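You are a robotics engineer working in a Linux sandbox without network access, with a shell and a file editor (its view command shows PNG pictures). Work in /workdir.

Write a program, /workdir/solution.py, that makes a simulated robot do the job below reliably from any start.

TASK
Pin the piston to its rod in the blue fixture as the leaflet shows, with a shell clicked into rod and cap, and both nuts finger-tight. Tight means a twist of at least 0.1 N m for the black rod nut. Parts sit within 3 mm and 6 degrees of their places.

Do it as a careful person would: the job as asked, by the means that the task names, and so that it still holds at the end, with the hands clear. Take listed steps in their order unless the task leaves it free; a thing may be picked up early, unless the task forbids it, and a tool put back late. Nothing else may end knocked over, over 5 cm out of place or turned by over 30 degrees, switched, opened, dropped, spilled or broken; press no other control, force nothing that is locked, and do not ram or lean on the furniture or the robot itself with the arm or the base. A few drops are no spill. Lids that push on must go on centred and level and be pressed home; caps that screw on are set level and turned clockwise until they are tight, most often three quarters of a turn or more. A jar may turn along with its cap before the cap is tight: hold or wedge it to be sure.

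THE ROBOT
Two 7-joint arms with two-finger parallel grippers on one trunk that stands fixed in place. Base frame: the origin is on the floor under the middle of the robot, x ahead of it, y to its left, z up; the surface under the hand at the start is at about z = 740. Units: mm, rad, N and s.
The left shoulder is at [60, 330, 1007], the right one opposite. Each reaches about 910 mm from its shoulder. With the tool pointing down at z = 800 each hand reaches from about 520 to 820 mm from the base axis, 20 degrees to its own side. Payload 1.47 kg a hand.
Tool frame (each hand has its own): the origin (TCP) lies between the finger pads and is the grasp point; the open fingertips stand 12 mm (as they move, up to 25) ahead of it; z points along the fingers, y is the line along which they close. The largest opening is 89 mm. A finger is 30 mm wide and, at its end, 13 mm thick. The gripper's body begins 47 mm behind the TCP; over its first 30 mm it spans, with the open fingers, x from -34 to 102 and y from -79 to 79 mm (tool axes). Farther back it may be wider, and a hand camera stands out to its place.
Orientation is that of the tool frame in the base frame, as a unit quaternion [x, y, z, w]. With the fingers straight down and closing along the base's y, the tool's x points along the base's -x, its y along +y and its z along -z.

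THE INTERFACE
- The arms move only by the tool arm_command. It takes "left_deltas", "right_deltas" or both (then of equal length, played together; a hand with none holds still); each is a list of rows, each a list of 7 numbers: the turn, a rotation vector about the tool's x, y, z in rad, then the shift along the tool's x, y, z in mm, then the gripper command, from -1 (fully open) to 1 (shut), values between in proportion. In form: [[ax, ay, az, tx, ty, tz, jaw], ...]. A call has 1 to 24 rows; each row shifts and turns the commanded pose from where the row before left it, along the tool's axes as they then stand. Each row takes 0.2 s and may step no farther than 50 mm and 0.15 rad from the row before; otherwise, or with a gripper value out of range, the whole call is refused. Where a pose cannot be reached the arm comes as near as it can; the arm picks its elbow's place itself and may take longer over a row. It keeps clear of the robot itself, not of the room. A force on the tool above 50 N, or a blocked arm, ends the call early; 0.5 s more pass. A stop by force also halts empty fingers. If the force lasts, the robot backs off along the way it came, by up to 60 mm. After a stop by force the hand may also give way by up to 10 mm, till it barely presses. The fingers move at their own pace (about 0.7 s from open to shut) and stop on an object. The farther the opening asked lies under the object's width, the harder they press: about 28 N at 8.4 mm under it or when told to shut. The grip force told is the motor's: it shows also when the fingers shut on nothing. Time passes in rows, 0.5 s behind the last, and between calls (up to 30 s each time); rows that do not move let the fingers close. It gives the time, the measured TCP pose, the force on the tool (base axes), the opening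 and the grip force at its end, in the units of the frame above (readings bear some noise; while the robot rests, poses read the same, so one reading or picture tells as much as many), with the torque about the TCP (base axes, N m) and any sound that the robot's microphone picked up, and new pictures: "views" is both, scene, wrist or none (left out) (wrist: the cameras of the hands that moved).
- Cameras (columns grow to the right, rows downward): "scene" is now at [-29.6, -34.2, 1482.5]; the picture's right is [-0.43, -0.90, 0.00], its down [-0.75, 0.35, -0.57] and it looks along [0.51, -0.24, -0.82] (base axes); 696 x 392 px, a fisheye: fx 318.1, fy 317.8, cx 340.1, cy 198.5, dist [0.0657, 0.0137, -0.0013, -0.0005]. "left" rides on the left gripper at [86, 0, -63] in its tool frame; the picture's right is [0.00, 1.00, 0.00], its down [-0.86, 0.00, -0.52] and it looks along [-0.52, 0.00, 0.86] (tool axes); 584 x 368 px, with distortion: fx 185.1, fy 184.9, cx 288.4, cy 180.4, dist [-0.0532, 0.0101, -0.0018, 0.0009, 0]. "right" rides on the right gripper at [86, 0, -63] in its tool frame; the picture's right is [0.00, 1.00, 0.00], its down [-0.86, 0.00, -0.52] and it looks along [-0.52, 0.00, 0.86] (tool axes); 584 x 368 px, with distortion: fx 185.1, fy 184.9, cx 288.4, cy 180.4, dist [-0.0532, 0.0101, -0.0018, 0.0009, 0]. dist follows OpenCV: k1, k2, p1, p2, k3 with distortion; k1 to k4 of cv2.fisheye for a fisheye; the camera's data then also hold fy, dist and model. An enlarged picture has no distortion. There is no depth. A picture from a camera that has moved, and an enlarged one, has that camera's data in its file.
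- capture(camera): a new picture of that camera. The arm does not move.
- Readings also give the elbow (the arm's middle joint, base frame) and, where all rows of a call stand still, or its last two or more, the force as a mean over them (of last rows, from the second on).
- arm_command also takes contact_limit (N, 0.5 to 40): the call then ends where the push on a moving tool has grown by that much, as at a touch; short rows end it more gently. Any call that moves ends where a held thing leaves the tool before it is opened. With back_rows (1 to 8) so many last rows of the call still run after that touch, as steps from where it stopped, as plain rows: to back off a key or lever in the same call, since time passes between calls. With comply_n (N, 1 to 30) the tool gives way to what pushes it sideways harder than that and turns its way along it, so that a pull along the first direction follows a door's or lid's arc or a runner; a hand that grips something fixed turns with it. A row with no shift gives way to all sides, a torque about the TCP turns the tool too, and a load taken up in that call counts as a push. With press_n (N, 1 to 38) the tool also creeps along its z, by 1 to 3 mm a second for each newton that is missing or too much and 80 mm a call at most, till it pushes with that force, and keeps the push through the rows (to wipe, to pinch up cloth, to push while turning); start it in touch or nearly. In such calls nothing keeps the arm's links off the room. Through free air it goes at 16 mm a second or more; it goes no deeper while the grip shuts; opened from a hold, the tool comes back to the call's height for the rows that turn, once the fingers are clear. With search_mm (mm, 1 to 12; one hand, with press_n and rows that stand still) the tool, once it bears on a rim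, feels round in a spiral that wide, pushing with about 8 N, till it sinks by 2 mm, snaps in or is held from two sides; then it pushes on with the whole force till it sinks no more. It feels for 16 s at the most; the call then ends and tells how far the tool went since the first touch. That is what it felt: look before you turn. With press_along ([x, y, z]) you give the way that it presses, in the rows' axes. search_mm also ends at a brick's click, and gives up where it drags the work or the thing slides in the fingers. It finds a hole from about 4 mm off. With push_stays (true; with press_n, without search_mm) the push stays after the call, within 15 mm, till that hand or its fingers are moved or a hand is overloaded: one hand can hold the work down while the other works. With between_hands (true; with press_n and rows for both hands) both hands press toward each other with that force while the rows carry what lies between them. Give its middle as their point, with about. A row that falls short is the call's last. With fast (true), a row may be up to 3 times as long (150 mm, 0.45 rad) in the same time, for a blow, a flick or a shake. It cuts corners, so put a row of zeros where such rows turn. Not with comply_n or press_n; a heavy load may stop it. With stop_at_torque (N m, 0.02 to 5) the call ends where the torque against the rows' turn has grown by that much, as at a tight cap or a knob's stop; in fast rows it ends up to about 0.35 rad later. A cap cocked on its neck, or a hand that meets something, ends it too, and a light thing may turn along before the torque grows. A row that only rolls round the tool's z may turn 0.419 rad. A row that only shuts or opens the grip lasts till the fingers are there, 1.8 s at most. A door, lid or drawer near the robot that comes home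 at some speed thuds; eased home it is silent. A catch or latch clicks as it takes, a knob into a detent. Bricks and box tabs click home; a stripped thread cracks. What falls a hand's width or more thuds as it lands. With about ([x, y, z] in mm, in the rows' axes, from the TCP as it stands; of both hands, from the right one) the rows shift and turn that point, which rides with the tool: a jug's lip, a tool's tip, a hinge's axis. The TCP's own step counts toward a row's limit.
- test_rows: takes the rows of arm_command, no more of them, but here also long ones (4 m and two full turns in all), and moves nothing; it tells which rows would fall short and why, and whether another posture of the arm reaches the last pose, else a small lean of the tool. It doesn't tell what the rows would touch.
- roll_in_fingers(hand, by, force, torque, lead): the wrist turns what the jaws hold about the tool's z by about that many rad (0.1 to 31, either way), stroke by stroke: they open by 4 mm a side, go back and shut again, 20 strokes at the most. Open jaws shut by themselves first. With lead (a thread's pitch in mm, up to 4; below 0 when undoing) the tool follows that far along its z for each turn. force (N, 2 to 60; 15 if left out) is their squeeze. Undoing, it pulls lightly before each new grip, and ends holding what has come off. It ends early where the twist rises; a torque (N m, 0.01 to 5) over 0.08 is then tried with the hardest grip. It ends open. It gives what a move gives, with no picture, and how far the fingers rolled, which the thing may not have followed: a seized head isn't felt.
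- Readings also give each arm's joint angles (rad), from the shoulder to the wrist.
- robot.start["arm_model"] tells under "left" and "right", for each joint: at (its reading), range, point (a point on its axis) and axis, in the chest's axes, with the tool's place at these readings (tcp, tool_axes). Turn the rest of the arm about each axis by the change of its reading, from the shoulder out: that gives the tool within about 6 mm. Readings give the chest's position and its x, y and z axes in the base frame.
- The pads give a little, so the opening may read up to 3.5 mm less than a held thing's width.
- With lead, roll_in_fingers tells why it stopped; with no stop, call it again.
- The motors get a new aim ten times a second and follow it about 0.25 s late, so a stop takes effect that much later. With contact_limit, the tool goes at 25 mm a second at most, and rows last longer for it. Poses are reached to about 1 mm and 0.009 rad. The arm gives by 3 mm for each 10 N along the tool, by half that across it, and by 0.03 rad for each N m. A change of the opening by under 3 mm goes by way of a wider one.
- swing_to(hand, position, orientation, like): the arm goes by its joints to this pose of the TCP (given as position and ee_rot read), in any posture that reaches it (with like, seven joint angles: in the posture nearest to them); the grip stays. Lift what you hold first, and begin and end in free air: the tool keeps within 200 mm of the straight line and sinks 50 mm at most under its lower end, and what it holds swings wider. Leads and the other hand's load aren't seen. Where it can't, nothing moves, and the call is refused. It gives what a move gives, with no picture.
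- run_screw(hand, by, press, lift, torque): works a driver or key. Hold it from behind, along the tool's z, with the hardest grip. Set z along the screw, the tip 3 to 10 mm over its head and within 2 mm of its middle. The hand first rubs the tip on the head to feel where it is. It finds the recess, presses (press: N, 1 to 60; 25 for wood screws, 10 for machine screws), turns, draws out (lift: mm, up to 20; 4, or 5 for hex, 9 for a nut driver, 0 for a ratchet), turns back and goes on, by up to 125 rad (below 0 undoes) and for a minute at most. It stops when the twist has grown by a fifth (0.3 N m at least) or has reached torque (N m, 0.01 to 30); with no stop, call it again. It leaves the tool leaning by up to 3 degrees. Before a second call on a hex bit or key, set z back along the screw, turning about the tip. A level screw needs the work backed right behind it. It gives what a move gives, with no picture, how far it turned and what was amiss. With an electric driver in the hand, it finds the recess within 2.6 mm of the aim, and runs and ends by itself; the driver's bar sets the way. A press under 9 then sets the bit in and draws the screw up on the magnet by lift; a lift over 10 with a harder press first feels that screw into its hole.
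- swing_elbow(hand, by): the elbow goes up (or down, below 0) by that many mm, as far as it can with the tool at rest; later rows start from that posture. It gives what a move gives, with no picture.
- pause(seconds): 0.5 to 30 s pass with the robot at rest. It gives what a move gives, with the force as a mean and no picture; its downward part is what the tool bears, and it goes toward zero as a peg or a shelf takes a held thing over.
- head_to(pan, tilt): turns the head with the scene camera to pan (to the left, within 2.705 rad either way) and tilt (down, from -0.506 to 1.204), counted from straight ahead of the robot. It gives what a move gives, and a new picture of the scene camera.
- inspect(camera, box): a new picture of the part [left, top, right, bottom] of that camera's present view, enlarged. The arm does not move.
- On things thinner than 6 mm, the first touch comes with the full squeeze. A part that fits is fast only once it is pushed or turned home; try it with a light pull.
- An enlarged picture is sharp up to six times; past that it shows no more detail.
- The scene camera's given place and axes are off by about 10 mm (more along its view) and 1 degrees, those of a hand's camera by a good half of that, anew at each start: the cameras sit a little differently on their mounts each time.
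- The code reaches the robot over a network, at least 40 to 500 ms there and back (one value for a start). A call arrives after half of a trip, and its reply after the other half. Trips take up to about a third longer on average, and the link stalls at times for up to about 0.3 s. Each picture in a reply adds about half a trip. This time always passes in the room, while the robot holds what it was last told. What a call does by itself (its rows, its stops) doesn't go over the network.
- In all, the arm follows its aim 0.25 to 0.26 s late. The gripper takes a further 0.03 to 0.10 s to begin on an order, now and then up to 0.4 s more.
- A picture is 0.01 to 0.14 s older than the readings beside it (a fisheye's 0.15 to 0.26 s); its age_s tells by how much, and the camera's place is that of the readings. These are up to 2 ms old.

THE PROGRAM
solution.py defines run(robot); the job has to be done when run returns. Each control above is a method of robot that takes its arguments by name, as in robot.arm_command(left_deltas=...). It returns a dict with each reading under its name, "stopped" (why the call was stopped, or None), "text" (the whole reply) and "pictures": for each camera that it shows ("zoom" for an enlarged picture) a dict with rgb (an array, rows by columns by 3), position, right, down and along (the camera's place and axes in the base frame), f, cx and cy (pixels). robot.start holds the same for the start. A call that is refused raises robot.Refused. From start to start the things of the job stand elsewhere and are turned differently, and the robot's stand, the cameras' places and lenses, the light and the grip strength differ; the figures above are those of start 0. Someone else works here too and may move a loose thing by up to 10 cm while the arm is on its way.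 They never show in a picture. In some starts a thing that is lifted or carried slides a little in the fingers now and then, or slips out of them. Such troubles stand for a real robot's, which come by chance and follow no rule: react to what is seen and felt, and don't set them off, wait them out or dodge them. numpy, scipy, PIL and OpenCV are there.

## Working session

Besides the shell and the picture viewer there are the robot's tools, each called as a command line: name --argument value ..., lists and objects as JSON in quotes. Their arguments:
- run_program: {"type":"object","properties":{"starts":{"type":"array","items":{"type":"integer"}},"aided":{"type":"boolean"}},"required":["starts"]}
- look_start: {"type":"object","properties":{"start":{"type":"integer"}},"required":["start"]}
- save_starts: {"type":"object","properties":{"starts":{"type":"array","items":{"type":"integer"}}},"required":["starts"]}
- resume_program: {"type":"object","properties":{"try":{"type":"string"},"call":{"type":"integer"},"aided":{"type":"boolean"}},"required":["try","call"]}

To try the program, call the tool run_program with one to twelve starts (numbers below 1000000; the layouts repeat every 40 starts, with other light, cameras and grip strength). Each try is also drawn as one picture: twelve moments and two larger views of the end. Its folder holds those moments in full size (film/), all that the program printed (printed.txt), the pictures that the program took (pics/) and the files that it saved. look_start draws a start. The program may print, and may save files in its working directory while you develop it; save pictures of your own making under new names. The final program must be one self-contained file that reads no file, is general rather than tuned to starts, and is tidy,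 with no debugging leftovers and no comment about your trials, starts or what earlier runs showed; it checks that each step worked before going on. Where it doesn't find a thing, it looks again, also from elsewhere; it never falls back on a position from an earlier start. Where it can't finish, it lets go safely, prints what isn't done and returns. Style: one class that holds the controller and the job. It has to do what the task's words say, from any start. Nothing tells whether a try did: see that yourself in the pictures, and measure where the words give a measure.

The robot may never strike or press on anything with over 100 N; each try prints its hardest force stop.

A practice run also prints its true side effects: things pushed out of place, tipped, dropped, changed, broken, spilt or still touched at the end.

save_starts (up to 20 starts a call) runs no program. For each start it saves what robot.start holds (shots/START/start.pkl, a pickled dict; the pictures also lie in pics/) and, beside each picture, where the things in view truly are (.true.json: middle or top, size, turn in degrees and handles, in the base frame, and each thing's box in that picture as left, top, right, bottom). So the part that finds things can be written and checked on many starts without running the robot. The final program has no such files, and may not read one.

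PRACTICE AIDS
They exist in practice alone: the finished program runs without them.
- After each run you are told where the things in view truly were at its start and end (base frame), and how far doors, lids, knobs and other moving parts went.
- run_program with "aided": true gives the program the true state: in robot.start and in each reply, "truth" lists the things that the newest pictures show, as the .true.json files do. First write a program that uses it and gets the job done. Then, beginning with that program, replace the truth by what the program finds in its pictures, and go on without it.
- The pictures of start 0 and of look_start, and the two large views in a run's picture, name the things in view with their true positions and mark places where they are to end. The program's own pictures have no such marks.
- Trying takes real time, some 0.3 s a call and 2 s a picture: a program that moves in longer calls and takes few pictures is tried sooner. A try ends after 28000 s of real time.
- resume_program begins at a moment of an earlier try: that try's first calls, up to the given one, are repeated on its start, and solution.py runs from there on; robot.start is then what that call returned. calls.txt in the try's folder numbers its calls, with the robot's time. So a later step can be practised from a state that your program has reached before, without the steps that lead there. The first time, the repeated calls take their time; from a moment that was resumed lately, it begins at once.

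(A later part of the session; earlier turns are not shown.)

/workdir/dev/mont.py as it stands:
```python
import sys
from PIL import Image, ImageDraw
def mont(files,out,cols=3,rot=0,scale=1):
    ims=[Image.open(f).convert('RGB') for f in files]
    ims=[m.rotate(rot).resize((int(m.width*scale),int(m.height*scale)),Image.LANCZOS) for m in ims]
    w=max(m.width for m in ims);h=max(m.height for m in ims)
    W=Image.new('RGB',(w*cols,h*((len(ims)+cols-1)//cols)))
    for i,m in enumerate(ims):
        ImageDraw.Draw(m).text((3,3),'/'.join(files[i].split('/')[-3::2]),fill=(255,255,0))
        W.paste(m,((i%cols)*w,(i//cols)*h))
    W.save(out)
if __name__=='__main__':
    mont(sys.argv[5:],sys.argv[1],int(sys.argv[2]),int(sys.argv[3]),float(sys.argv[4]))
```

```bash
cd /workdir; grep -v zoom runs/006_start0/printed.txt | cut -c1-190 | head -48; ls runs/006_start0; python3 dev/mont.py pics/m1.png 3 0 1 $(ls runs/006_start0/pics/*zoom.png | head -12)
```

```text
go left [ 380  250 1060] err [-1.8  1.4 -0.1] [-0.11  0.    0.11] F [0.6, -0.2, -0.1] gap 88.9 t 2.3
go right [ 420 -230 1080] err [-0.2  0.9  0. ] [-0.11  0.23  0.  ] F [0.3, 0.9, -0.5] gap 88.8 t 3.8
[ 3.21071169e-01 -2.31794244e-01  2.83576032e-04  2.04584518e+00
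 -1.08085273e-04  1.32745143e+00  3.21137409e-01] 4.963266625582881e-06
time: 7.6
left_position: [378.3, 250.7, 1060.1]
left_ee_rot: [0.0, 1.0, 0.0, 0.0]
left_force: [0.0, 0.5, 0.1]
left_torque: [0.02, 0.02, 0.03]
left_finger_gap: 88.9
left_gripper_force: 0.1
left_joint angles: [0.506, -0.527, -0.201, 2.251, -0.101, 1.408, -2.793]
left_elbow: [-26.2, 390.0, 1289.6]
right_position: [449.7, -199.8, 1049.7]
right_ee_rot: [1.0, 0.001, -0.002, 0.0]
right_force: [0.1, -0.4, 0.6]
right_torque: [0.02, 0.01, -0.02]
right_finger_gap: 88.8
right_gripper_force: 0.1
right_joint angles: [0.251, -0.229, 0.063, 2.044, 0.016, 1.33, 0.307]
right_elbow: [45.2, -331.1, 1303.4]
chest position: [0.1, 0.2, 1006.9]
chest axes: [[1.0, 0.0, 0.0], [0.0, 1.0, 0.0], [0.0, 0.0, 1.0]]
head pan, tilt: [-0.442, 0.97]
go [ 470 -270  980] err [-0.8  1.7  1. ] [-0.08  0.34 -0.14] fk [-0.1  0.5 -0.4] [ 0.187 -0.518 -0.017  2.684 -0.208  0.473  0.332] every row is in reach
  cam in tool [ 85.85  -1.17 -62.05] [-0.5153 -0.001   0.857 ]
go [ 450 -270  900] err [-0.2  2.3  3.9] [0.06 0.44 0.15] fk [-0.1  0.4 -0.2] [-0.44  -0.443  0.559  3.021 -0.393 -0.302  0.588] every row is in reach
  cam in tool [ 85.43  -0.17 -62.95] [-5.135e-01  4.000e-04  8.581e-01]
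go [ 480 -270  840] err [-0.8  0.7  1.6] [-0.21 -0.13  0.15] fk [0.3 0.8 0.4] [-0.37   0.426  0.723  2.902  0.447 -1.147 -0.262] every row is in reach
  cam in tool [ 85.46  -0.92 -62.6 ] [-0.5148 -0.0011  0.8573]
go [ 470 -230  930] err [1.3 0.2 1.8] [ 0.04  0.01 -0.11] fk [ 0.2 -0.  -0.2] [-0.316 -0.466  0.754  2.84   0.499  0.016 -0.009] every row is in reach
  cam in tool [ 85.65  -0.42 -61.82] [-5.162e-01 -5.000e-04  8.564e-01]
go [ 430 -170  950] err [-0.7 -1.7 -0.1] [ 0.04 -0.16 -0.27] fk [0.1 0.9 0.1] [-0.564 -1.229  1.412  2.705  0.569  0.518  0.89 ] every row is in reach
  cam in tool [ 85.21  -1.66 -62.42] [-0.5185 -0.0016  0.8551]
go [ 480 -100  950] err [ 1.3  0.3 -0.3] [-0.    0.05 -0.14] fk [ 0.3 -0.4  0.1] [-1.107 -1.22   1.504  1.988  0.475  1.183  1.283] every row is in reach
  cam in tool [ 85.48  -0.41 -62.31] [-0.5184 -0.0023  0.8551]
go [ 560 -120  980] err [ 0.3  0.4 -1.1] [ 0.05 -0.16 -0.2 ] fk [0.5 0.2 0.8] [-1.726 -1.183  1.6    1.304  0.49   1.691  1.607] every row is in reach
  cam in tool [ 8.494e+01 -7.000e-02 -6.295e+01] [-0.5177 -0.0014  0.8555]
go [ 600 -200 1000] err [ 0.8  0.  -0.3] [-0.11  0.04 -0.25] fk [ 0.2 -0.5  0. ] [-1.862 -0.977  1.606  1.442  0.632  1.557  1.405] every row is in reach
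  cam in tool [ 84.24  -0.8  -62.55] [-0.5172 -0.0011  0.8559]
go [ 600 -270 1000] err [-0.6  1.1  0.5] [-0.11  0.02 -0.01] fk [-0.1 -0.1 -0.5] [-1.778 -0.415  1.717  1.859  0.469  1.079 -0.206] every row is in reach
  cam in tool [ 86.25  -0.46 -61.99] [-0.5163 -0.0024  0.8565]
go [ 520 -270 1000] err [-1.3  0.6 -0.4] [-0.02 -0.07 -0.19] fk [ 0.4 -0.8  0.2] [-1.093 -0.258  1.066  2.091  0.424  1.126 -1.25 ] every row is in reach
  cam in tool [ 8.661e+01 -5.000e-02 -6.249e+01] [-5.155e-01 -3.000e-04  8.568e-01]
go [ 520 -330 1000] err [0.  0.9 0.1] [-0.24  0.08  0.08] fk [0.2 0.3 0.2] [-1.126 -0.113  1.087  2.     0.103  1.197 -1.653] every row is in reach
  cam in tool [ 87.14   0.34 -61.77] [-0.5168 -0.0014  0.8561]
go [ 480 -300 1000] err [-0.7 -0.7  0.1] [0.11 0.03 0.03] fk [ 0.2 -0.1  0.2] [-0.934 -0.686  0.761  2.505  1.016  0.984 -1.25 ] every row is in reach
  cam in tool [ 86.72  -0.93 -62.37] [-0.5169  0.0018  0.856 ]
calls.txt
film
film.png
log.pkl
pics
printed.txt
solution.py
```

View /workdir/pics/m1.png

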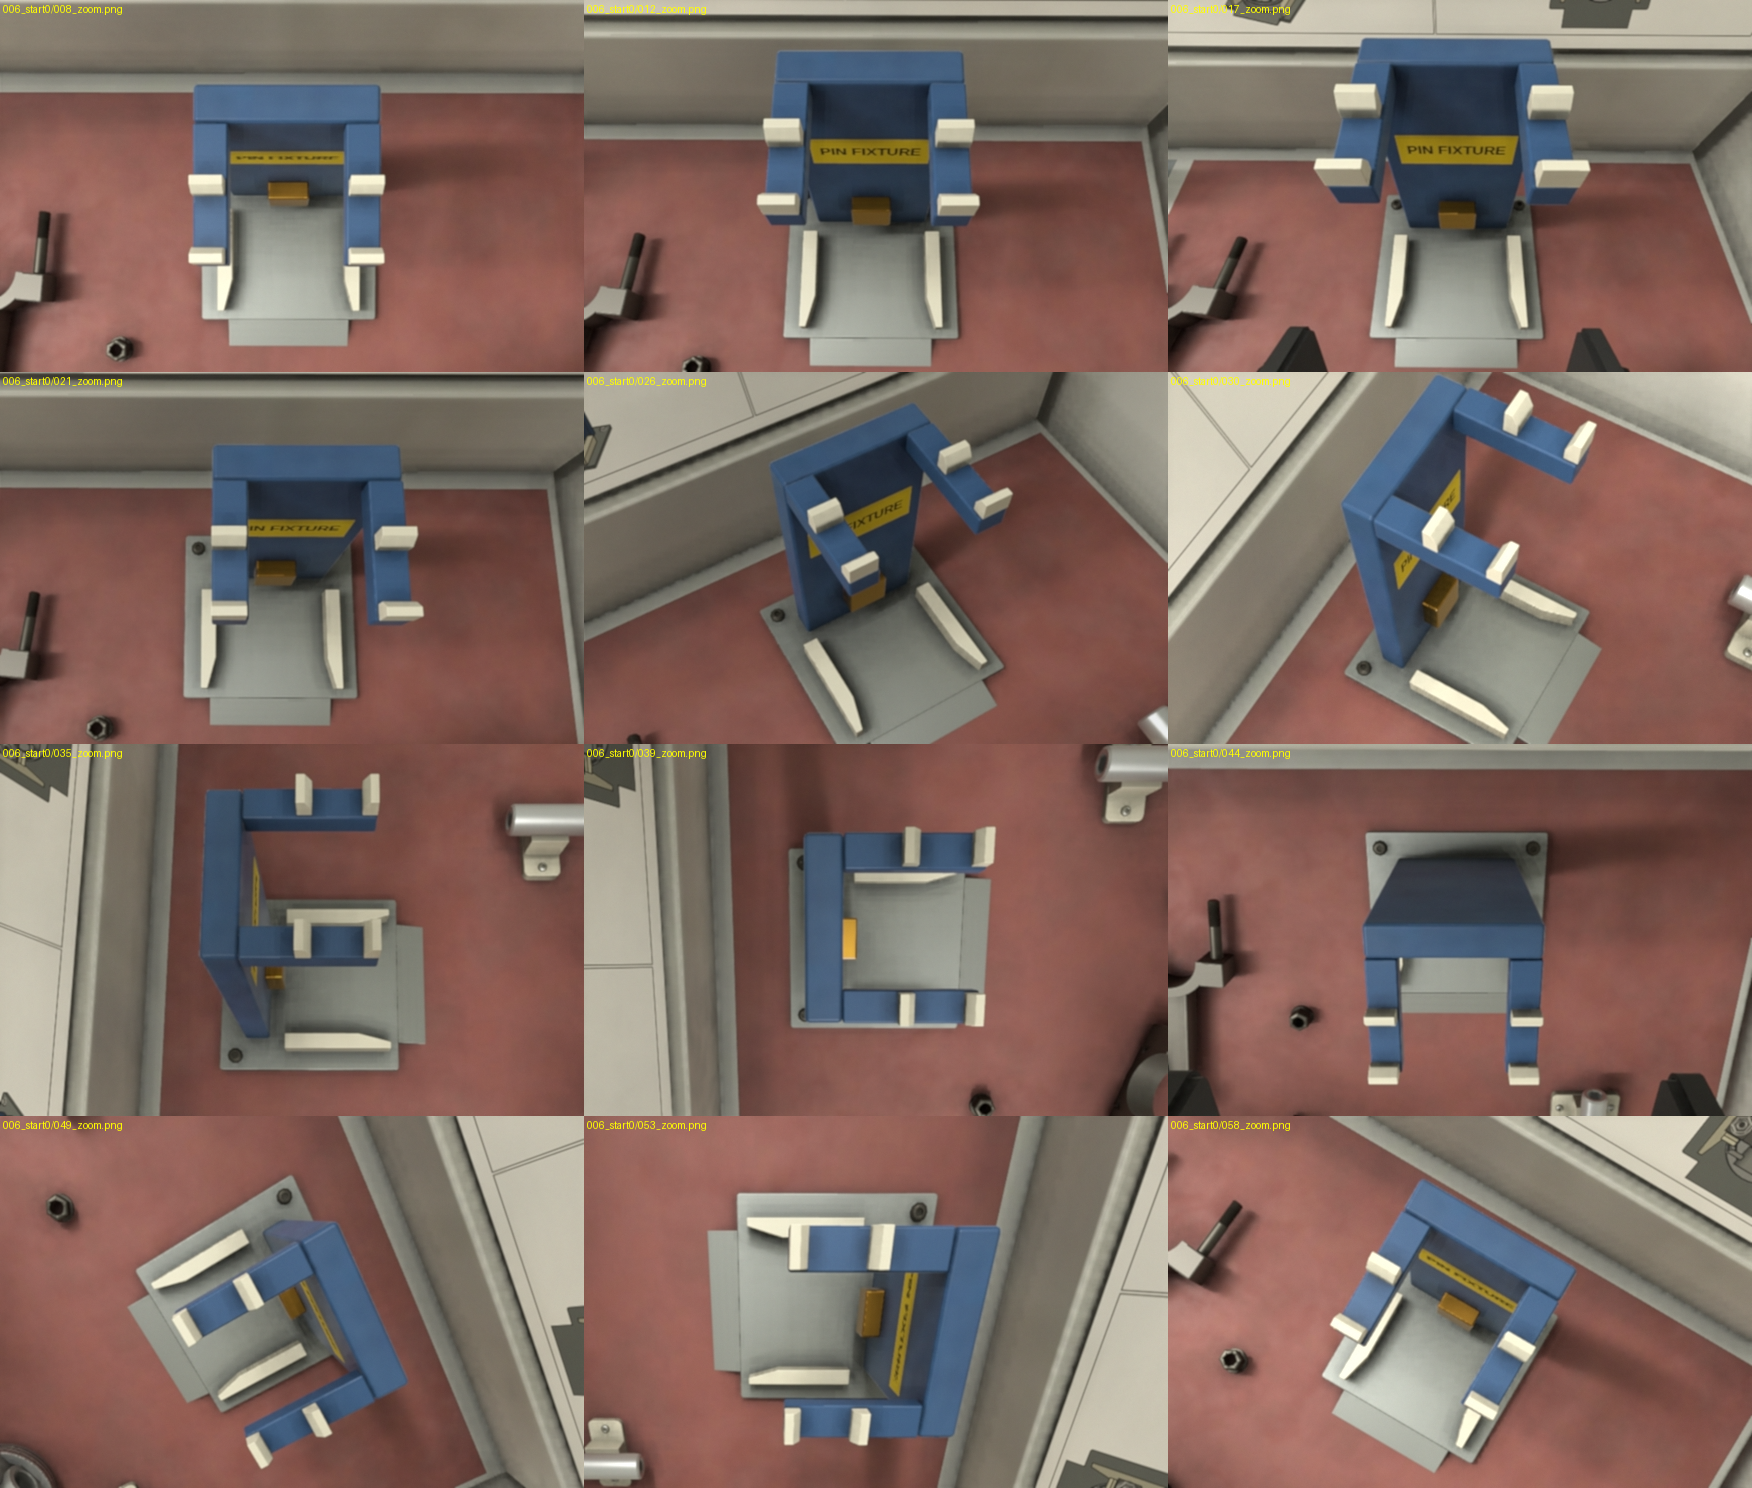

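```bash
cd /workdir; cat > dev/tri.py <<'E'
import numpy as np,pickle,json,sys
np.set_printoptions(precision=1,suppress=True,linewidth=150)
def ray(p,uv):
    d=np.array(p['along'])+np.array(p['right'])*(uv[0]-p['cx'])/p['f']+np.array(p['down'])*(uv[1]-p['cy'])/p['f']; return d/np.linalg.norm(d)
def tri(obs):
    A=np.zeros((3,3));b=np.zeros(3)
    for p,uv in obs:
        d=ray(p,uv);M=np.eye(3)-np.outer(d,d);A+=M;b+=M@np.array(p['position'])
    return np.linalg.solve(A,b)
if __name__=='__main__':
    L=pickle.load(open('runs/006_start0/log.pkl','rb'))
    def T(name,*pts):
        obs=[(L[int(y//372)*3+int(x//584)]['pic'],(x%584,y%372)) for x,y in pts]
        print(name,tri(obs))
    T('plate FL',(203,318),(398,1069),(738,1194),(784,337))
    T('plate FR',(375,319),(395,901),(742,1397),(958,337))
    T('plate BL',(221,1069),(937,1194),(1367,833))
    T('ramp FL',(229,345),(425,1044),(708,1231),(810,365))
    T('top BL',(195,86),(201,955),(999,1228),(779,52))
    T('top BR',(380,86),(206,791),(980,1436),(962,52))
    T('top FL',(194,121),(237,958),(961,1227),(777,81))
    T('arm inner L',(226,123),(239,927),(953,1271),(807,83))
    T('rail L back outer top',(285,1041),(863,1218),(804,231))
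    T('rail L front outer top',(390,1045),(748,1218),(800,322))
    T('brass L front top',(268,192),(852,204),(1439,209),(863,1290))
    T('brass R front top',(308,192),(890,204),(1476,209),(859,1334))
    T('lug front L outer',(189,255),(757,201),(1315,166),(790,1224))
    T('lug back L outer',(189,177),(764,121),(1335,86),(893,1224))
    T('label TL',(230,152),(812,140),(1395,136),(808,545))
    T('label BL',(232,163),(815,163),(1401,163),(813,556))
    T('arm front bottom L',(772,224),(1338,201),(214,623))
    T('corner',(1692,151),(1040,423),(548,489))
E
python3 dev/tri.py
```

```text
plate FL [ 508.4 -210.6  739.4]
plate FR [ 507.8 -327.   737.1]
plate BL [ 621.2 -211.8  744. ]
ramp FL [ 489.9 -227.9  736.3]
top BL [ 605.3 -231.3  871.6]
top BR [ 609.3 -306.8  869.9]
top FL [ 591.5 -230.9  871. ]
arm inner L [ 590.8 -243.8  871.5]
rail L back outer top [ 579.6 -224.6  752.3]
rail L front outer top [ 515.4 -223.8  751.5]
brass L front top [ 574.2 -256.5  797.1]
brass R front top [ 574.8 -278.3  795.9]
lug front L outer [ 530.4 -230.9  886.3]
lug back L outer [ 562.1 -230.6  884.7]
label TL [ 590.2 -236.3  832.4]
label BL [ 588.  -236.8  819.1]
arm front bottom L [ 531.6 -228.8  865.5]
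corner [ 638.7 -441.6  773.4]
```

```bash
cd /workdir; cat > dev/geo.py <<'E'
import numpy as np, cv2
from scipy.spatial.transform import Rotation as Rot
from scipy.ndimage import map_coordinates

def loft(rings, closed=False, flat=False):
    """Skin over equally long rings of points; open ends get (convex) lids."""
    rings = np.asarray(rings, float)
    m, n = rings.shape[:2]
    tris = []
    for i in range(m if closed else m - 1):
        for j in range(n):
            a, b = i * n + j, i * n + (j + 1) % n
            c, d = (i + 1) % m * n + (j + 1) % n, (i + 1) % m * n + j
            tris += [(a, b, c), (a, c, d)]
    if not closed:
        e = (m - 1) * n
        for j in range(1, n - 1):
            tris += [(0, j + 1, j), (e, e + j, e + j + 1)]
    V, F = rings.reshape(-1, 3), np.array(tris)
    if np.einsum('ij,ij', V[F[:, 0]], np.cross(V[F[:, 1]], V[F[:, 2]])) < 0:
        F = F[:, ::-1]
    return V, F

def prism(outline, axis, lo, hi):
    return loft([np.insert(np.array(outline, float), axis, t, axis=1) for t in (lo, hi)])

def box(x0, x1, y0, y1, z0, z1):
    return prism([(x0, y0), (x1, y0), (x1, y1), (x0, y1)], 2, z0, z1)

def lathe(profile, axis, centre=(0, 0), arc=None, n=28):
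    """Closed (radius, height) profile turned about an axis."""
    r, h = np.array(profile, float).T
    angles = np.linspace(*np.radians(arc), n + 1) if arc else np.arange(n) * 2 * np.pi / n
    return loft([np.insert(np.c_[centre[0] + r * np.cos(a), centre[1] + r * np.sin(a)], axis, h, axis=1)
                 for a in angles], closed=not arc)

def tube(r0, r1, lo, hi, axis, centre=(0, 0), arc=None, n=28):
    return lathe([(r0, lo), (r1, lo), (r1, hi), (r0, hi)], axis, centre, arc, n)

def rod_of(profile, axis, centre=(0, 0), n=20):
    a = np.arange(n) * 2 * np.pi / n
    return loft([np.insert(np.c_[centre[0] + r * np.cos(a), centre[1] + r * np.sin(a)], axis, h, axis=1) for r, h in profile])

def mirrored(pieces, axis):
    flip = np.where(np.arange(3) == axis, -1., 1.)
    return pieces + [(V * flip, F[:, ::-1]) for V, F in pieces]

class Shape:
    def __init__(s, pieces):
        offs = np.cumsum([0] + [len(V) for V, F in pieces])
        s.V = np.concatenate([V for V, F in pieces])
        s.F = np.concatenate([F + o for (V, F), o in zip(pieces, offs)])
        s.piece = np.concatenate([np.full(len(V), i) for i, (V, F) in enumerate(pieces)])
        N = np.cross(s.V[s.F[:, 1]] - s.V[s.F[:, 0]], s.V[s.F[:, 2]] - s.V[s.F[:, 0]])
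        s.N = N / np.maximum(np.linalg.norm(N, axis=1), 1e-9)[:, None]
        half = np.concatenate([s.F[:, [0, 1]], s.F[:, [1, 2]], s.F[:, [2, 0]]])
        face = np.tile(np.arange(len(s.F)), 3)
        order = np.argsort(half.min(1) * len(s.V) + half.max(1), kind='stable')
        s.E, s.EF = half[order][::2], face[order].reshape(-1, 2)
        cos = np.einsum('ij,ij->i', s.N[s.EF[:, 0]], s.N[s.EF[:, 1]])
        keep = cos < 0.9999
        s.E, s.EF, s.sharp = s.E[keep], s.EF[keep], cos[keep] < 0.8

    def outline(s, eye, step):
        front = np.einsum('ij,ij->i', s.N, eye - s.V[s.F[:, 0]]) > 0
        a, b = front[s.EF[:, 0]], front[s.EF[:, 1]]
        on = (a != b) | (s.sharp & a)
        E = s.E[on]
        length = np.linalg.norm(s.V[E[:, 1]] - s.V[E[:, 0]], axis=1)
        count = np.floor(length / step + (np.arange(len(E)) * 0.618) % 1).astype(int)
        idx = np.repeat(np.arange(len(E)), count)
        t = (np.arange(len(idx)) - np.repeat(np.cumsum(count) - count, count) + 0.5) / count[idx]
        return E[idx], t, (a != b)[on][idx]

    def hides(s, eye, pts, slack=0.4):
        T = s.V[s.F] - eye
        det = np.linalg.det(T)
        T = T[det < -1e-3]
        if not len(T) or not len(pts): return np.zeros(len(pts), bool)
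        d = pts - eye
        inv = np.linalg.inv(T.transpose(0, 2, 1)).astype(np.float32)
        dd = d.T.astype(np.float32)
        l0, l1, l2 = inv[:, 0] @ dd, inv[:, 1] @ dd, inv[:, 2] @ dd
        return ((np.minimum(np.minimum(l0, l1), l2) > 0) & (l0 + l1 + l2 > 1 + slack / np.linalg.norm(d, axis=1))).any(0)

def pose(p=(0, 0, 0), R=np.eye(3)):
    T = np.eye(4); T[:3, :3] = R; T[:3, 3] = p
    return T
def twist(x): return pose(x[:3], Rot.from_rotvec(x[3:]).as_matrix())
def app(T, P): return np.asarray(P) @ T[:3, :3].T + T[:3, 3]
inv = np.linalg.inv

class View:
    def __init__(s, pic):
        s.rgb = pic['rgb']; s.f = pic['f']; s.c = np.array([pic['cx'], pic['cy']])
        s.given = pose(pic['position'], Rot.from_matrix(np.array([pic['right'], pic['down'], pic['along']]).T).as_matrix())
        s.T = s.given
        lg = np.log(cv2.GaussianBlur(s.rgb.astype(np.float32), (0, 0), 0.8) + 20)
        s.ch = np.dstack([lg.mean(2), 2 * (lg[..., 0] - lg[..., 1]), 2 * (lg[..., 1] - lg[..., 2])])
    def px(s, P):
        X = app(inv(s.T), P)
        return X[:, :2] / X[:, 2:] * s.f + s.c
    def match(s, P, D, reach):
        u = s.px(P); t = s.px(P + 0.1 * D) - u
        L = np.linalg.norm(t, axis=1); t /= np.maximum(L, 1e-9)[:, None]
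        n = np.c_[-t[:, 1], t[:, 0]]
        k = np.arange(-int(reach) - 2, int(reach) + 3)
        prof = 0
        for o in (-1.5, 0, 1.5):
            g = (u[:, None] + k[None, :, None] * n[:, None] + o * t[:, None]).astype(np.float32)
            prof = prof + cv2.remap(s.ch, g[..., 0], g[..., 1], cv2.INTER_CUBIC, borderMode=cv2.BORDER_REPLICATE) / 3
        G = np.linalg.norm(prof[:, 2:] - prof[:, :-2], axis=2) / 2
        a, b, c = G[:, :-2], G[:, 1:-1], G[:, 2:]
        off = k[2:-2] + 0.5 * (a - c) / np.minimum(a - 2 * b + c, -1e-9)
        score = np.where((b >= a) & (b > c) & (b > 0.012), np.minimum(b, 0.1) ** 0.7 * np.exp(-2 * (np.clip(off, -99, 99) / reach) ** 2), 0)
        j = score.argmax(1); i = np.arange(len(u))
        h, w = s.rgb.shape[:2]
        inside = (u[:, 0] > 3) & (u[:, 0] < w - 4) & (u[:, 1] > 3) & (u[:, 1] < h - 4)
        ok = (score[i, j] > 0) & inside
        return u + np.where(ok, off[i, j], 0)[:, None] * n, n, ok, inside, b[i, j]
E
cat > dev/dimfit.py <<'E'
import sys,pickle; sys.path.insert(0,'/workdir/dev')
from geo import *
from scipy.optimize import least_squares
np.set_printoptions(precision=2,suppress=True,linewidth=170)
def samples(sh,T,v,step,occ=()):
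    eye=app(inv(T),v.T[:3,3]); E,t,sil=sh.outline(eye,step)
    P=sh.V[E[:,0]]*(1-t[:,None])+sh.V[E[:,1]]*t[:,None]
    vis=~sh.hides(eye,P)
    for s2,T2 in occ:
        M=inv(T2)@T; vis&=~s2.hides(app(M,eye),app(M,P))
    E,t,P=E[vis],t[vis],P[vis]
    D=sh.V[E[:,1]]-sh.V[E[:,0]]; D/=np.linalg.norm(D,axis=1)[:,None]
    return E,t,app(T,P),D@T[:3,:3].T
def draw(v,sh,T,scale=1,step=1.0,occ=(),im=None,gain=1):
    if im is None: im=cv2.resize(np.clip(v.rgb*float(gain),0,255).astype(np.uint8),None,fx=scale,fy=scale,interpolation=cv2.INTER_CUBIC)
    E,t,P,D=samples(sh,T,v,step,occ)
    for u in np.round((v.px(P)+.5)*scale-.5).astype(int):
        if 0<=u[0]<im.shape[1] and 0<=u[1]<im.shape[0]: im[u[1],u[0]]=(0,255,0)
    return im
def save(ims,out,cols):
    h=max(m.shape[0] for m in ims);w=max(m.shape[1] for m in ims)
    W=np.zeros((h*((len(ims)+cols-1)//cols),w*cols,3),np.uint8)
    for i,m in enumerate(ims): W[i//cols*h:i//cols*h+m.shape[0],i%cols*w:i%cols*w+m.shape[1]]=m
    cv2.imwrite(out,W[...,::-1])
def bundle(views,build,par,free,T,dofs,he=np.zeros(6),fit_he=True,per_view=None,reaches=(10,6,4,3,3),step=2.,dv=None,occ=None):
    """per_view=(mm,rad) prior for each view's own pose"""
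    par=dict(par); he=np.array(he,float); nv=len(views); dv=np.zeros((nv,6)) if dv is None else dv.copy(); p0=dict(par)
    for reach in reaches:
        sh=Shape(build(par)); M=[]
        for v,d in zip(views,dv):
            v.T=v.given@twist(he)@twist(d)
            E,t,P,D=samples(sh,T,v,step,occ(v) if occ else ()); q,n,ok,ins,g=v.match(P,D,reach)
            M.append((E[ok],t[ok],q[ok],n[ok],np.sqrt(np.minimum(g[ok],.06)/.06)))
        x0=np.r_[[par[k] for k in free],np.zeros(len(dofs)),he if fit_he else [],dv.ravel() if per_view else []]
        cache={}
        def un(x):
            p=dict(par,**dict(zip(free,x))); i=len(free); w=np.zeros(6); w[dofs]=x[i:i+len(dofs)]; i+=len(dofs)
            h=x[i:i+6] if fit_he else he; i+=6*fit_he
            return p,T@twist(w),h,(x[i:].reshape(-1,6) if per_view else dv)
        def res(x,split=False):
            p,TT,h,d=un(x); key=tuple(x[:len(free)])
            if key not in cache: cache[key]=np.concatenate([V for V,F in build(p)])
            V=app(TT,cache[key]); out=[]
            for v,dd,(E,t,q,n,w) in zip(views,d,M):
                v.T=v.given@twist(h)@twist(dd)
                out.append(((v.px(V[E[:,0]]*(1-t[:,None])+V[E[:,1]]*t[:,None])-q)*n).sum(1)*w)
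            if split: return out
            pri=[np.array([(p[k]-p0[k])*.05 for k in free])]
            if per_view: pri.append((d/np.repeat(per_view,3)).ravel()*1.)
            return np.concatenate(out),np.concatenate(pri)
        x=x0
        for it in range(4):
            r,pr=res(x); w=1/np.sqrt(1+(r/(reach/5))**2); J=[]
            for i in range(len(x)):
                y=x.copy(); y[i]+=1e-4; r2,pr2=res(y); J.append(np.r_[(r2-r)*w,pr2-pr]/1e-4)
            x=x-np.linalg.lstsq(np.array(J).T,np.r_[r*w,pr],rcond=None)[0]
        out=res(x,True); par,T,he,dv=un(x)
        print(reach,'med',np.array([np.median(abs(o)) for o in out]),sum(map(len,out)))
    return par,T,he,dv
def showp(par): print('dict('+', '.join(f'{k}={v:.2f}' for k,v in par.items())+')')
def showT(T): print('T',T[:3,3],np.degrees(Rot.from_matrix(T[:3,:3]).as_euler('ZYX')))
E
cat > dev/models.py <<'E'
from geo import *
FIX=dict(px0=-38,px1=75,py=58,pz=3,rx=-56,ry=41,ux0=45,ux1=61,uy=38,uz=131,ay0=25,az0=121,ax0=-16,l0=10.5,l1=16,lz=143,lc=3,lh=6,ly0=24.5,ly1=38.5,bx=29,by=11,bz0=36,bz1=56,
         r0=-31,r1=34,ri=36.5,ro=44,rz=12,rk=-10,rt=40,ty=32,tz0=79,tz1=95)
def fixture(p):
    g=type('P',(),p)
    lug=prism([(g.l0,g.uz),(g.l1,g.uz),(g.l1,g.lz),(g.l0+g.lc,g.lz),(g.l0,g.lz-g.lh)],1,g.ly0,g.ly1)
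    side=[box(g.ax0,g.ux0,g.ay0,g.uy,g.az0,g.uz),*mirrored([lug],0),
          prism([(g.r0,g.rt),(g.rk,g.ri),(g.r1,g.ri),(g.r1,g.ro),(g.r0,g.ro)],2,g.pz,g.rz)]
    return mirrored(side,1)+[box(g.px0,g.px1,-g.py,g.py,0,g.pz),prism([(g.rx,0),(g.px0,0),(g.px0,g.pz)],1,-g.ry,g.ry),
        box(g.ux0,g.ux1,-g.uy,g.uy,g.pz,g.uz),box(g.bx,g.ux0,-g.by,g.by,g.bz0,g.bz1),box(g.ux0-.1,g.ux0,-g.ty,g.ty,g.tz0,g.tz1)]
E
cat > dev/f1.py <<'E'
from dimfit import *; from models import *
L=pickle.load(open('runs/006_start0/log.pkl','rb')); views=[View(l['pic']) for l in L]
T=pose([546,-268,740])
par,T,he,dv=bundle(views,fixture,FIX,[],T,[0,1,2,5],reaches=(20,12,8))
par,T,he,dv=bundle(views,fixture,FIX,list(FIX),T,[0,1,2,5],he,per_view=(1,.003),reaches=(8,6,4,3,3))
showp(par);showT(T);print(he[:3],np.degrees(he[3:]));print(np.c_[dv[:,:3],np.degrees(dv[:,3:])])
pickle.dump((par,T,he,dv),open('dev/fix.pkl','wb'))
sh=Shape(fixture(par)); save([draw(views[i],sh,T,2,.7)[:,250:950] for i in [2,4,5,6,8,10]],'pics/m1.png',3)
E
time python3 dev/f1.py
```

```text
20 med [2.04 1.86 1.92 1.64 1.31 1.84 2.15 2.18 1.63 3.67 3.93 1.73 2.18] 15111
12 med [1.33 1.38 1.35 1.15 1.17 1.36 1.21 1.36 1.48 2.32 2.07 1.26 1.5 ] 15005
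8 med [1.18 1.2  1.27 1.   1.06 1.17 1.02 1.22 1.63 1.5  1.53 1.26 1.32] 14922
8 med [0.74 0.68 0.57 0.43 0.63 0.72 0.54 0.48 0.74 0.58 0.49 0.69 0.75] 14883
6 med [0.52 0.56 0.46 0.28 0.51 0.51 0.46 0.4  0.59 0.43 0.32 0.59 0.51] 14817
4 med [0.35 0.42 0.43 0.24 0.46 0.35 0.42 0.28 0.52 0.37 0.3  0.45 0.33] 14458
3 med [0.37 0.33 0.39 0.22 0.42 0.32 0.4  0.27 0.52 0.34 0.31 0.36 0.33] 14307
3 med [0.37 0.35 0.38 0.22 0.41 0.3  0.41 0.32 0.54 0.35 0.29 0.37 0.32] 14887
dict(px0=-39.52, px1=73.59, py=58.22, pz=3.60, rx=-58.63, ry=40.39, ux0=41.85, ux1=57.32, uy=37.68, uz=134.81, ay0=23.97, az0=126.45, ax0=-14.65, l0=10.23, l1=15.00, lz=143.88, lc=5.00, lh=9.62, ly0=24.66, ly1=38.03, bx=31.09, by=11.62, bz0=24.85, bz1=45.35, r0=-34.23, r1=31.86, ri=36.49, ro=46.37, rz=12.69, rk=-14.43, rt=42.00, ty=30.31, tz0=86.29, tz1=99.44)
T [ 548.05 -270.75  737.63] [0.23 0.   0.  ]
[ 5.83 -2.54  0.39] [-0.17 -0.13 -0.55]
[[ 0.24 -0.61  0.23 -0.14  0.01 -0.  ]
 [ 0.27  0.27 -0.07 -0.12 -0.09  0.02]
 [ 0.16  0.44 -0.06 -0.15 -0.13 -0.02]
 [-0.37  0.07  0.22 -0.1   0.01  0.1 ]
 [-0.25 -0.29 -0.25 -0.14  0.09  0.07]
 [ 0.14 -0.06 -0.9  -0.02  0.06 -0.08]
 [-0.32  0.38 -0.31  0.17  0.15  0.01]
 [ 0.09 -0.19  0.51  0.19  0.16 -0.02]
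 [-0.24  0.98 -0.35  0.25  0.06  0.05]
 [-0.51 -0.44  0.13  0.02 -0.04 -0.02]
 [-0.19  0.18  0.09  0.23 -0.11 -0.09]
 [ 0.75 -0.09  0.43 -0.04 -0.15 -0.02]
 [ 0.23 -0.64  0.33 -0.15 -0.02 -0.02]]
real	0m27.472s
user	0m31.990s
sys	0m0.802s
```

View /workdir/pics/m1.png

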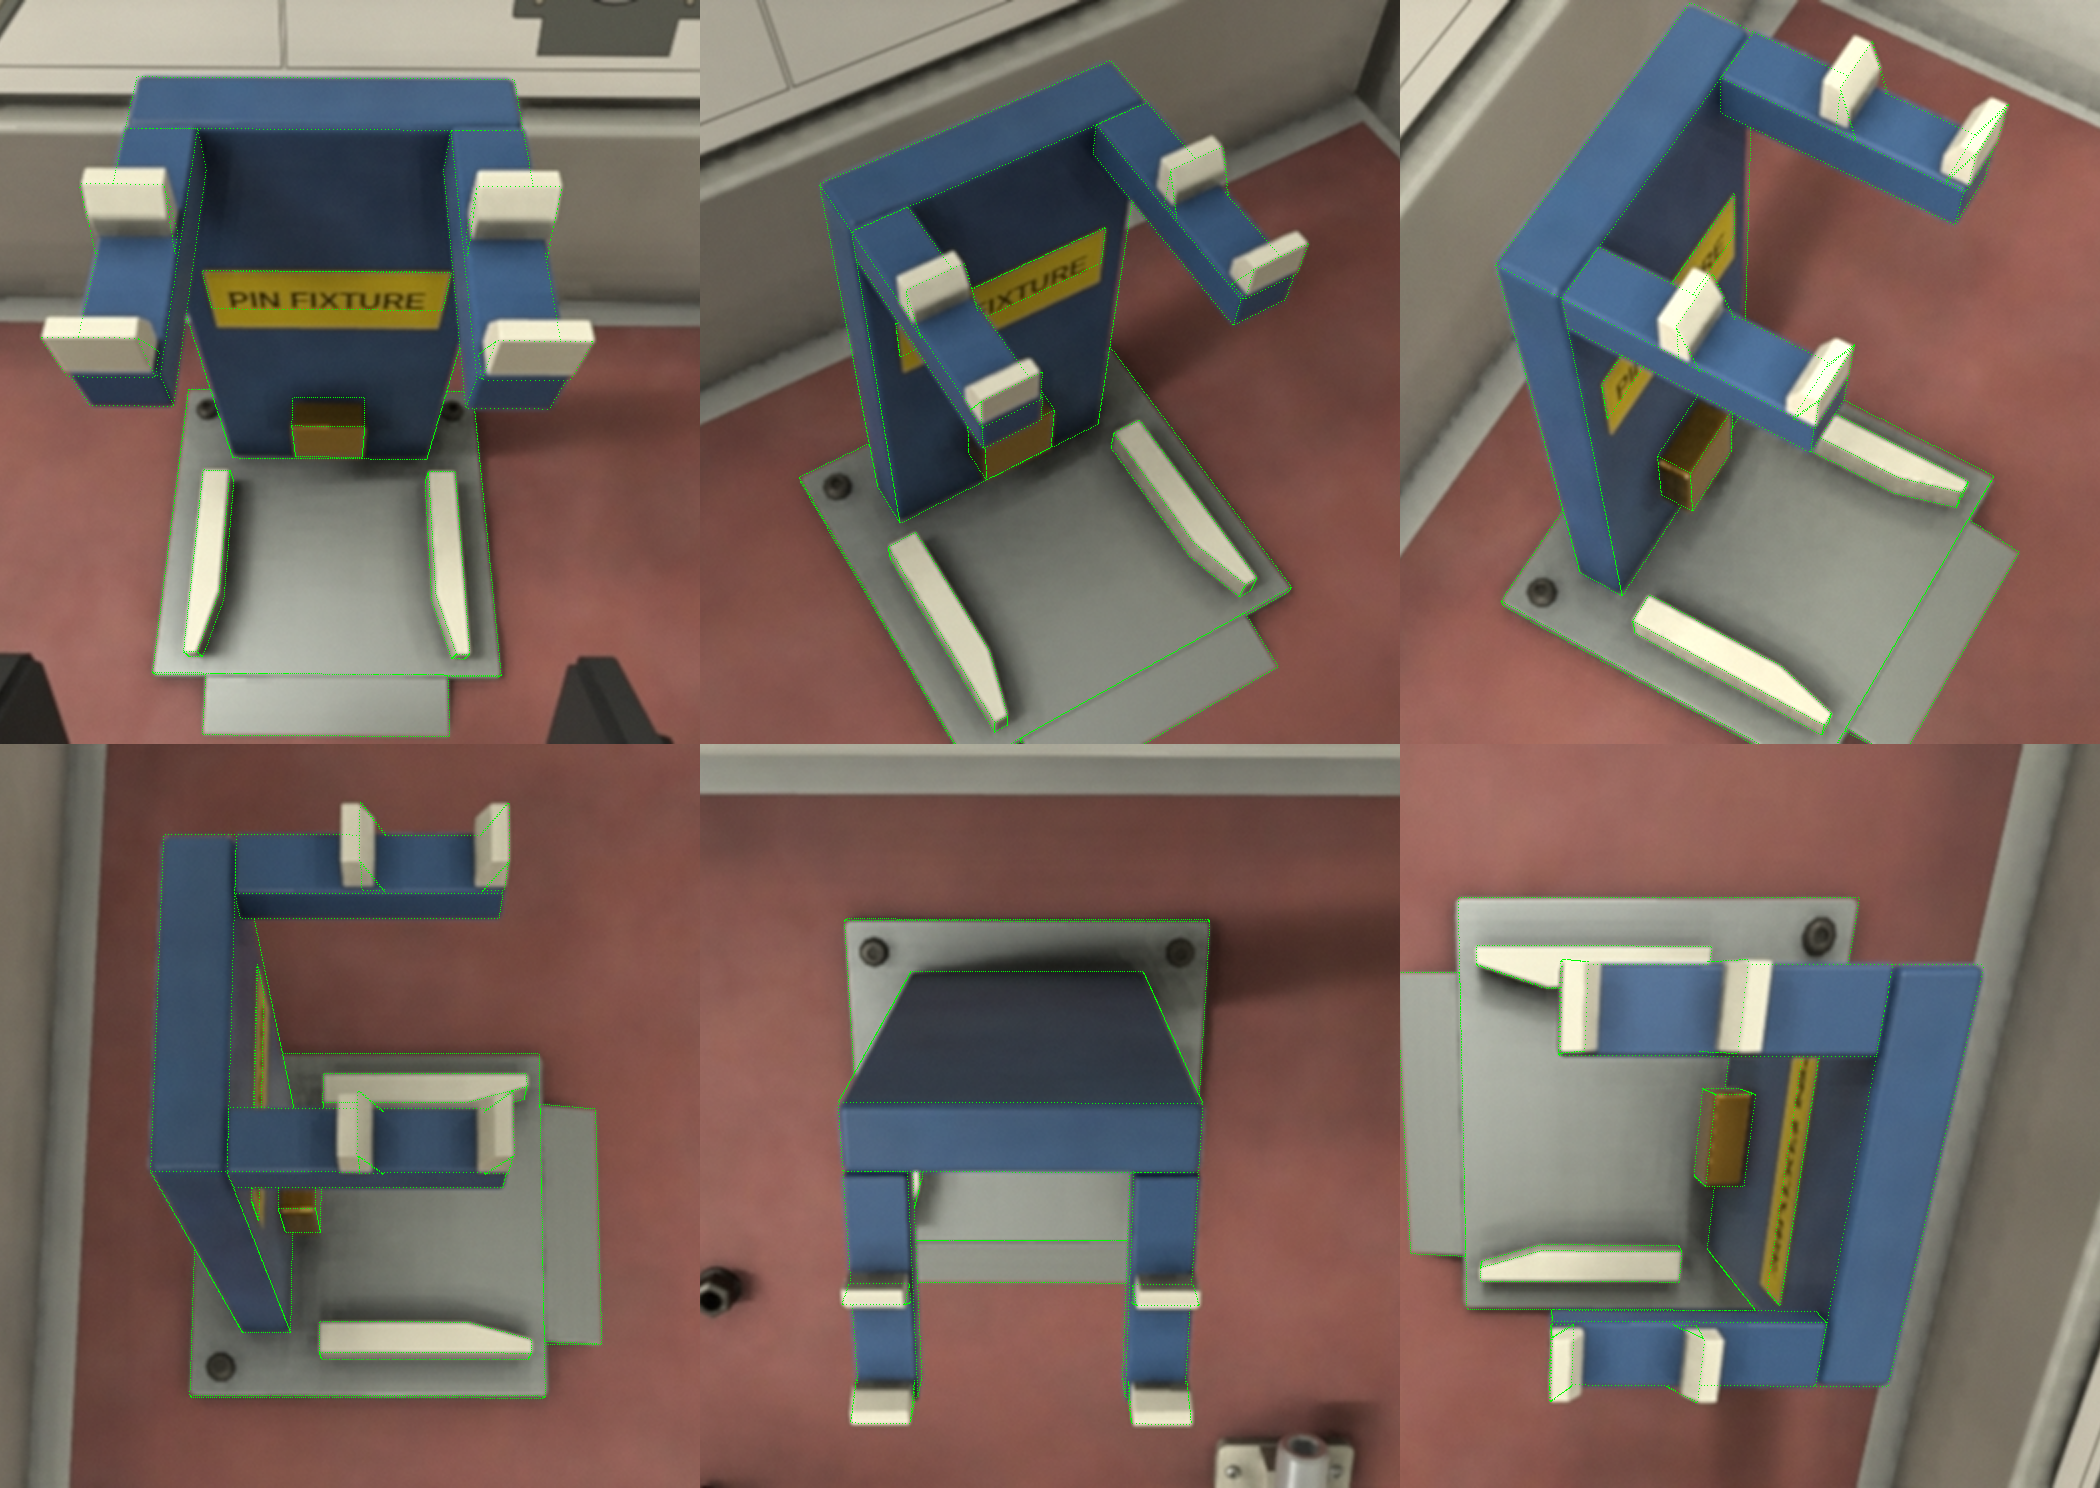

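```bash
cd /workdir; cat > dev/f2.py <<'E'
from dimfit import *; from models import *
L=pickle.load(open('runs/006_start0/log.pkl','rb'))
par,T,he,dv=pickle.load(open('dev/fix.pkl','rb'))
par.update(tz0=80,lc=2.5,lh=6,l0=10.5,l1=16,ly0=24,ly1=38)
CAM=pose([86,0,-63],Rot.from_matrix(np.array([[0,1,0],[-0.8551,0,-0.5185],[-0.5185,0,0.8551]]).T).as_matrix())
free=[k for k in FIX if k not in('lc','lh')]
views=[View(l['pic']) for l in L]
par,T,he,dv=bundle(views,fixture,par,free,T,[0,1,2,5],he,per_view=(3,.01),reaches=(5,3,3),step=3)
showp(par);showT(T)
pickle.dump((par,T,he,dv),open('dev/fix2.pkl','wb'))
for mode in ['given','tcp']:
  for fs in [.99,1,1.01]:
    views=[View(l['pic']) for l in L]
    for v,l in zip(views,L):
        v.f*=fs
        if mode=='tcp': v.given=pose(l['p'],l['R'])@CAM
    print(mode,fs)
    p2,T2,h2,_=bundle(views,fixture,par,[],T,[0,1,2,5],he,reaches=(6,4),step=3)
    showT(T2);print(h2[:3],np.degrees(h2[3:]))
E
time python3 dev/f2.py
```

```text
5 med [0.37 0.44 0.51 0.32 0.5  0.43 0.44 0.38 0.55 0.37 0.34 0.43 0.34] 9627
3 med [0.3  0.29 0.33 0.21 0.43 0.26 0.4  0.38 0.52 0.33 0.24 0.36 0.26] 9465
3 med [0.28 0.27 0.31 0.18 0.42 0.27 0.4  0.41 0.53 0.3  0.25 0.34 0.29] 9495
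dict(px0=-40.10, px1=74.37, py=58.87, pz=3.59, rx=-59.41, ry=40.84, ux0=42.09, ux1=57.75, uy=38.06, uz=136.43, ay0=24.24, az0=127.93, ax0=-15.07, l0=10.39, l1=15.39, lz=145.24, lc=2.50, lh=6.00, ly0=24.64, ly1=38.32, bx=31.76, by=12.06, bz0=23.88, bz1=42.24, r0=-34.75, r1=32.07, ri=36.90, ro=46.88, rz=12.85, rk=-14.73, rt=42.47, ty=30.61, tz0=79.90, tz1=100.67)
T [ 547.77 -270.7   736.92] [0.12 0.   0.  ]
given 0.99
6 med [0.5  0.6  0.56 0.72 0.52 0.74 0.53 0.55 1.12 0.79 1.05 0.49 0.52] 9818
4 med [0.5  0.51 0.54 0.69 0.51 0.76 0.54 0.51 1.16 0.61 0.79 0.58 0.5 ] 9716
T [ 548.61 -270.5   738.18] [0.22 0.   0.  ]
[ 5.53 -2.63 -1.16] [-0.2  -0.14 -0.51]
given 1
6 med [0.63 0.6  0.55 0.71 0.64 0.78 0.61 0.68 1.04 0.76 0.85 0.59 0.62] 9822
4 med [0.57 0.5  0.56 0.74 0.55 0.78 0.59 0.68 1.05 0.6  0.7  0.67 0.52] 9712
T [ 548.63 -270.45  738.32] [0.21 0.   0.  ]
[ 5.4  -2.18 -3.4 ] [-0.1  -0.12 -0.51]
given 1.01
6 med [0.77 0.64 0.66 0.73 0.83 0.94 0.69 0.8  1.07 0.92 0.84 0.84 0.77] 9814
4 med [0.68 0.61 0.67 0.69 0.75 0.81 0.64 0.78 1.03 0.65 0.59 0.86 0.73] 9712
T [ 548.62 -270.42  738.32] [0.22 0.   0.  ]
[ 5.44 -1.68 -5.47] [ 0.01 -0.14 -0.54]
tcp 0.99
6 med [0.56 0.92 0.92 0.71 1.5  0.73 0.59 0.79 1.42 1.19 1.74 0.61 0.49] 9765
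4 med [0.46 1.12 0.64 0.43 1.27 0.68 0.6  0.85 1.17 0.69 1.63 0.69 0.5 ] 9697
T [ 547.83 -271.39  739.29] [0.02 0.   0.  ]
[ 5.98 -2.56 -1.65] [-0.11 -0.28 -0.34]
tcp 1
6 med [0.84 0.93 0.77 0.58 1.49 0.69 0.62 0.74 1.38 1.5  1.84 0.78 0.6 ] 9807
4 med [0.54 1.09 0.65 0.33 1.21 0.69 0.64 0.86 1.01 0.65 1.5  0.88 0.49] 9698
T [ 547.88 -271.34  739.37] [0.06 0.   0.  ]
[ 5.83 -2.1  -3.8 ] [-0.   -0.26 -0.37]
tcp 1.01
6 med [1.1  0.84 0.85 0.82 1.65 0.93 0.71 0.7  1.55 1.55 1.9  0.95 0.94] 9696
4 med [0.8  0.96 0.69 0.43 1.34 0.79 0.69 0.79 0.98 1.01 1.24 1.1  0.77] 9702
T [ 547.94 -271.28  738.97] [0.12 0.   0.  ]
[ 5.67 -1.44 -5.3 ] [ 0.13 -0.22 -0.42]
real	0m12.228s
user	0m16.510s
sys	0m0.342s
```

```bash
cd /workdir; cat > dev/f3.py <<'E'
from dimfit import *; from models import *
L=pickle.load(open('runs/006_start0/log.pkl','rb'))
par,T,he,dv=pickle.load(open('dev/fix2.pkl','rb'))
CAM=pose([86,0,-63],Rot.from_matrix(np.array([[0,1,0],[-0.8551,0,-0.5185],[-0.5185,0,0.8551]]).T).as_matrix())
def scaled(p): return [(V*p['s'],F) for V,F in fixture(p)]
par['s']=1.
for mode in ['given','tcp']:
  for fs in [.98,.99,1,1.01]:
    views=[View(l['pic']) for l in L]
    for v,l in zip(views,L):
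        v.f*=fs
        if mode=='tcp': v.given=pose(l['p'],l['R'])@CAM
    print(mode,fs)
    p2,T2,h2,_=bundle(views,scaled,par,['s'],T,[0,1,2,5],he,reaches=(6,4),step=3)
    showT(T2);print(h2[:3],np.degrees(h2[3:]),p2['s'])
    p2,T2,h2,d=bundle(views,scaled,p2,[],T2,[0,1,2,5],h2,reaches=(3,),step=3,per_view=(1,.003))
    print('perview rms',d[:,:3].std(0),np.degrees(d[:,3:].std(0)))
E
time python3 dev/f3.py | grep -v '^6 med'
```

```text
given 0.98
4 med [0.47 0.63 0.72 0.5  0.63 0.65 0.39 0.68 1.01 0.57 0.58 0.57 0.59] 9692
T [ 548.74 -270.49  738.86] [0.18 0.   0.  ]
[ 5.7  -3.21  2.65] [-0.26 -0.18 -0.44] 0.9913276731198462
3 med [0.36 0.62 0.63 0.41 0.44 0.4  0.34 0.44 0.61 0.42 0.31 0.36 0.4 ] 9521
perview rms [0.29 0.69 0.71] [0.16 0.08 0.05]
given 0.99
4 med [0.38 0.5  0.57 0.4  0.55 0.55 0.37 0.72 0.79 0.46 0.39 0.42 0.51] 9652
T [ 548.8  -270.46  739.07] [0.16 0.   0.  ]
[ 5.45 -2.78  0.88] [-0.14 -0.13 -0.44] 0.9892678573643633
3 med [0.36 0.44 0.51 0.3  0.4  0.32 0.34 0.37 0.52 0.38 0.24 0.34 0.31] 9509
perview rms [0.24 0.57 0.52] [0.13 0.07 0.04]
given 1
4 med [0.35 0.43 0.47 0.44 0.47 0.66 0.45 0.77 0.76 0.39 0.3  0.51 0.42] 9620
T [ 548.85 -270.43  739.24] [0.16 0.   0.  ]
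[ 5.31 -2.37 -1.01] [-0.03 -0.09 -0.44] 0.9877586875771243
3 med [0.29 0.29 0.36 0.21 0.41 0.31 0.4  0.41 0.59 0.33 0.23 0.39 0.29] 9501
perview rms [0.2  0.45 0.39] [0.12 0.08 0.04]
given 1.01
4 med [0.47 0.47 0.56 0.48 0.47 0.71 0.53 0.89 0.96 0.41 0.36 0.57 0.56] 9600
T [ 548.87 -270.4   739.49] [0.16 0.   0.  ]
[ 5.19 -1.94 -3.02] [ 0.07 -0.07 -0.45] 0.9864225960234199
3 med [0.34 0.28 0.33 0.25 0.41 0.37 0.46 0.47 0.7  0.34 0.29 0.43 0.36] 9468
perview rms [0.21 0.36 0.52] [0.13 0.09 0.04]
tcp 0.98
4 med [0.63 0.98 0.92 0.5  1.12 0.64 0.51 0.96 0.99 0.55 0.85 0.75 0.54] 9616
T [ 548.11 -271.36  739.98] [0.05 0.   0.  ]
[ 6.24 -3.16  2.55] [-0.14 -0.31 -0.39] 0.9900230590610894
3 med [0.42 0.65 0.49 0.42 0.56 0.41 0.34 0.64 0.62 0.43 0.3  0.36 0.41] 9419
perview rms [0.33 0.73 0.59] [0.18 0.1  0.07]
tcp 0.99
4 med [0.51 1.06 0.82 0.37 1.26 0.51 0.49 0.67 0.81 0.44 0.68 0.65 0.48] 9625
T [ 548.19 -271.31  740.32] [0.09 0.   0.  ]
[ 5.94 -2.95  0.67] [-0.06 -0.26 -0.39] 0.9881528044217343
3 med [0.32 0.45 0.46 0.3  0.46 0.34 0.36 0.54 0.61 0.38 0.26 0.33 0.33] 9432
perview rms [0.18 0.46 0.45] [0.1  0.08 0.06]
tcp 1
4 med [0.52 0.95 0.75 0.32 1.37 0.49 0.52 0.65 0.78 0.34 0.76 0.78 0.44] 9558
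T [ 548.25 -271.29  740.38] [0.12 0.   0.  ]
[ 5.79 -2.48 -1.16] [ 0.05 -0.21 -0.42] 0.9866580208947254
3 med [0.32 0.32 0.32 0.2  0.43 0.31 0.41 0.5  0.73 0.32 0.3  0.38 0.27] 9421
perview rms [0.13 0.42 0.35] [0.11 0.08 0.06]
tcp 1.01
4 med [0.72 0.88 0.82 0.36 1.5  0.58 0.54 0.69 0.81 0.48 1.08 0.89 0.52] 9527
T [ 548.31 -271.22  740.25] [0.11 0.   0.  ]
[ 5.6  -1.87 -2.39] [ 0.19 -0.17 -0.43] 0.9840983032696208
3 med [0.42 0.33 0.36 0.24 0.45 0.34 0.45 0.47 0.64 0.35 0.33 0.42 0.38] 9412
perview rms [0.17 0.42 0.51] [0.14 0.09 0.07]
real	0m22.101s
user	0m30.224s
sys	0m0.370s
```

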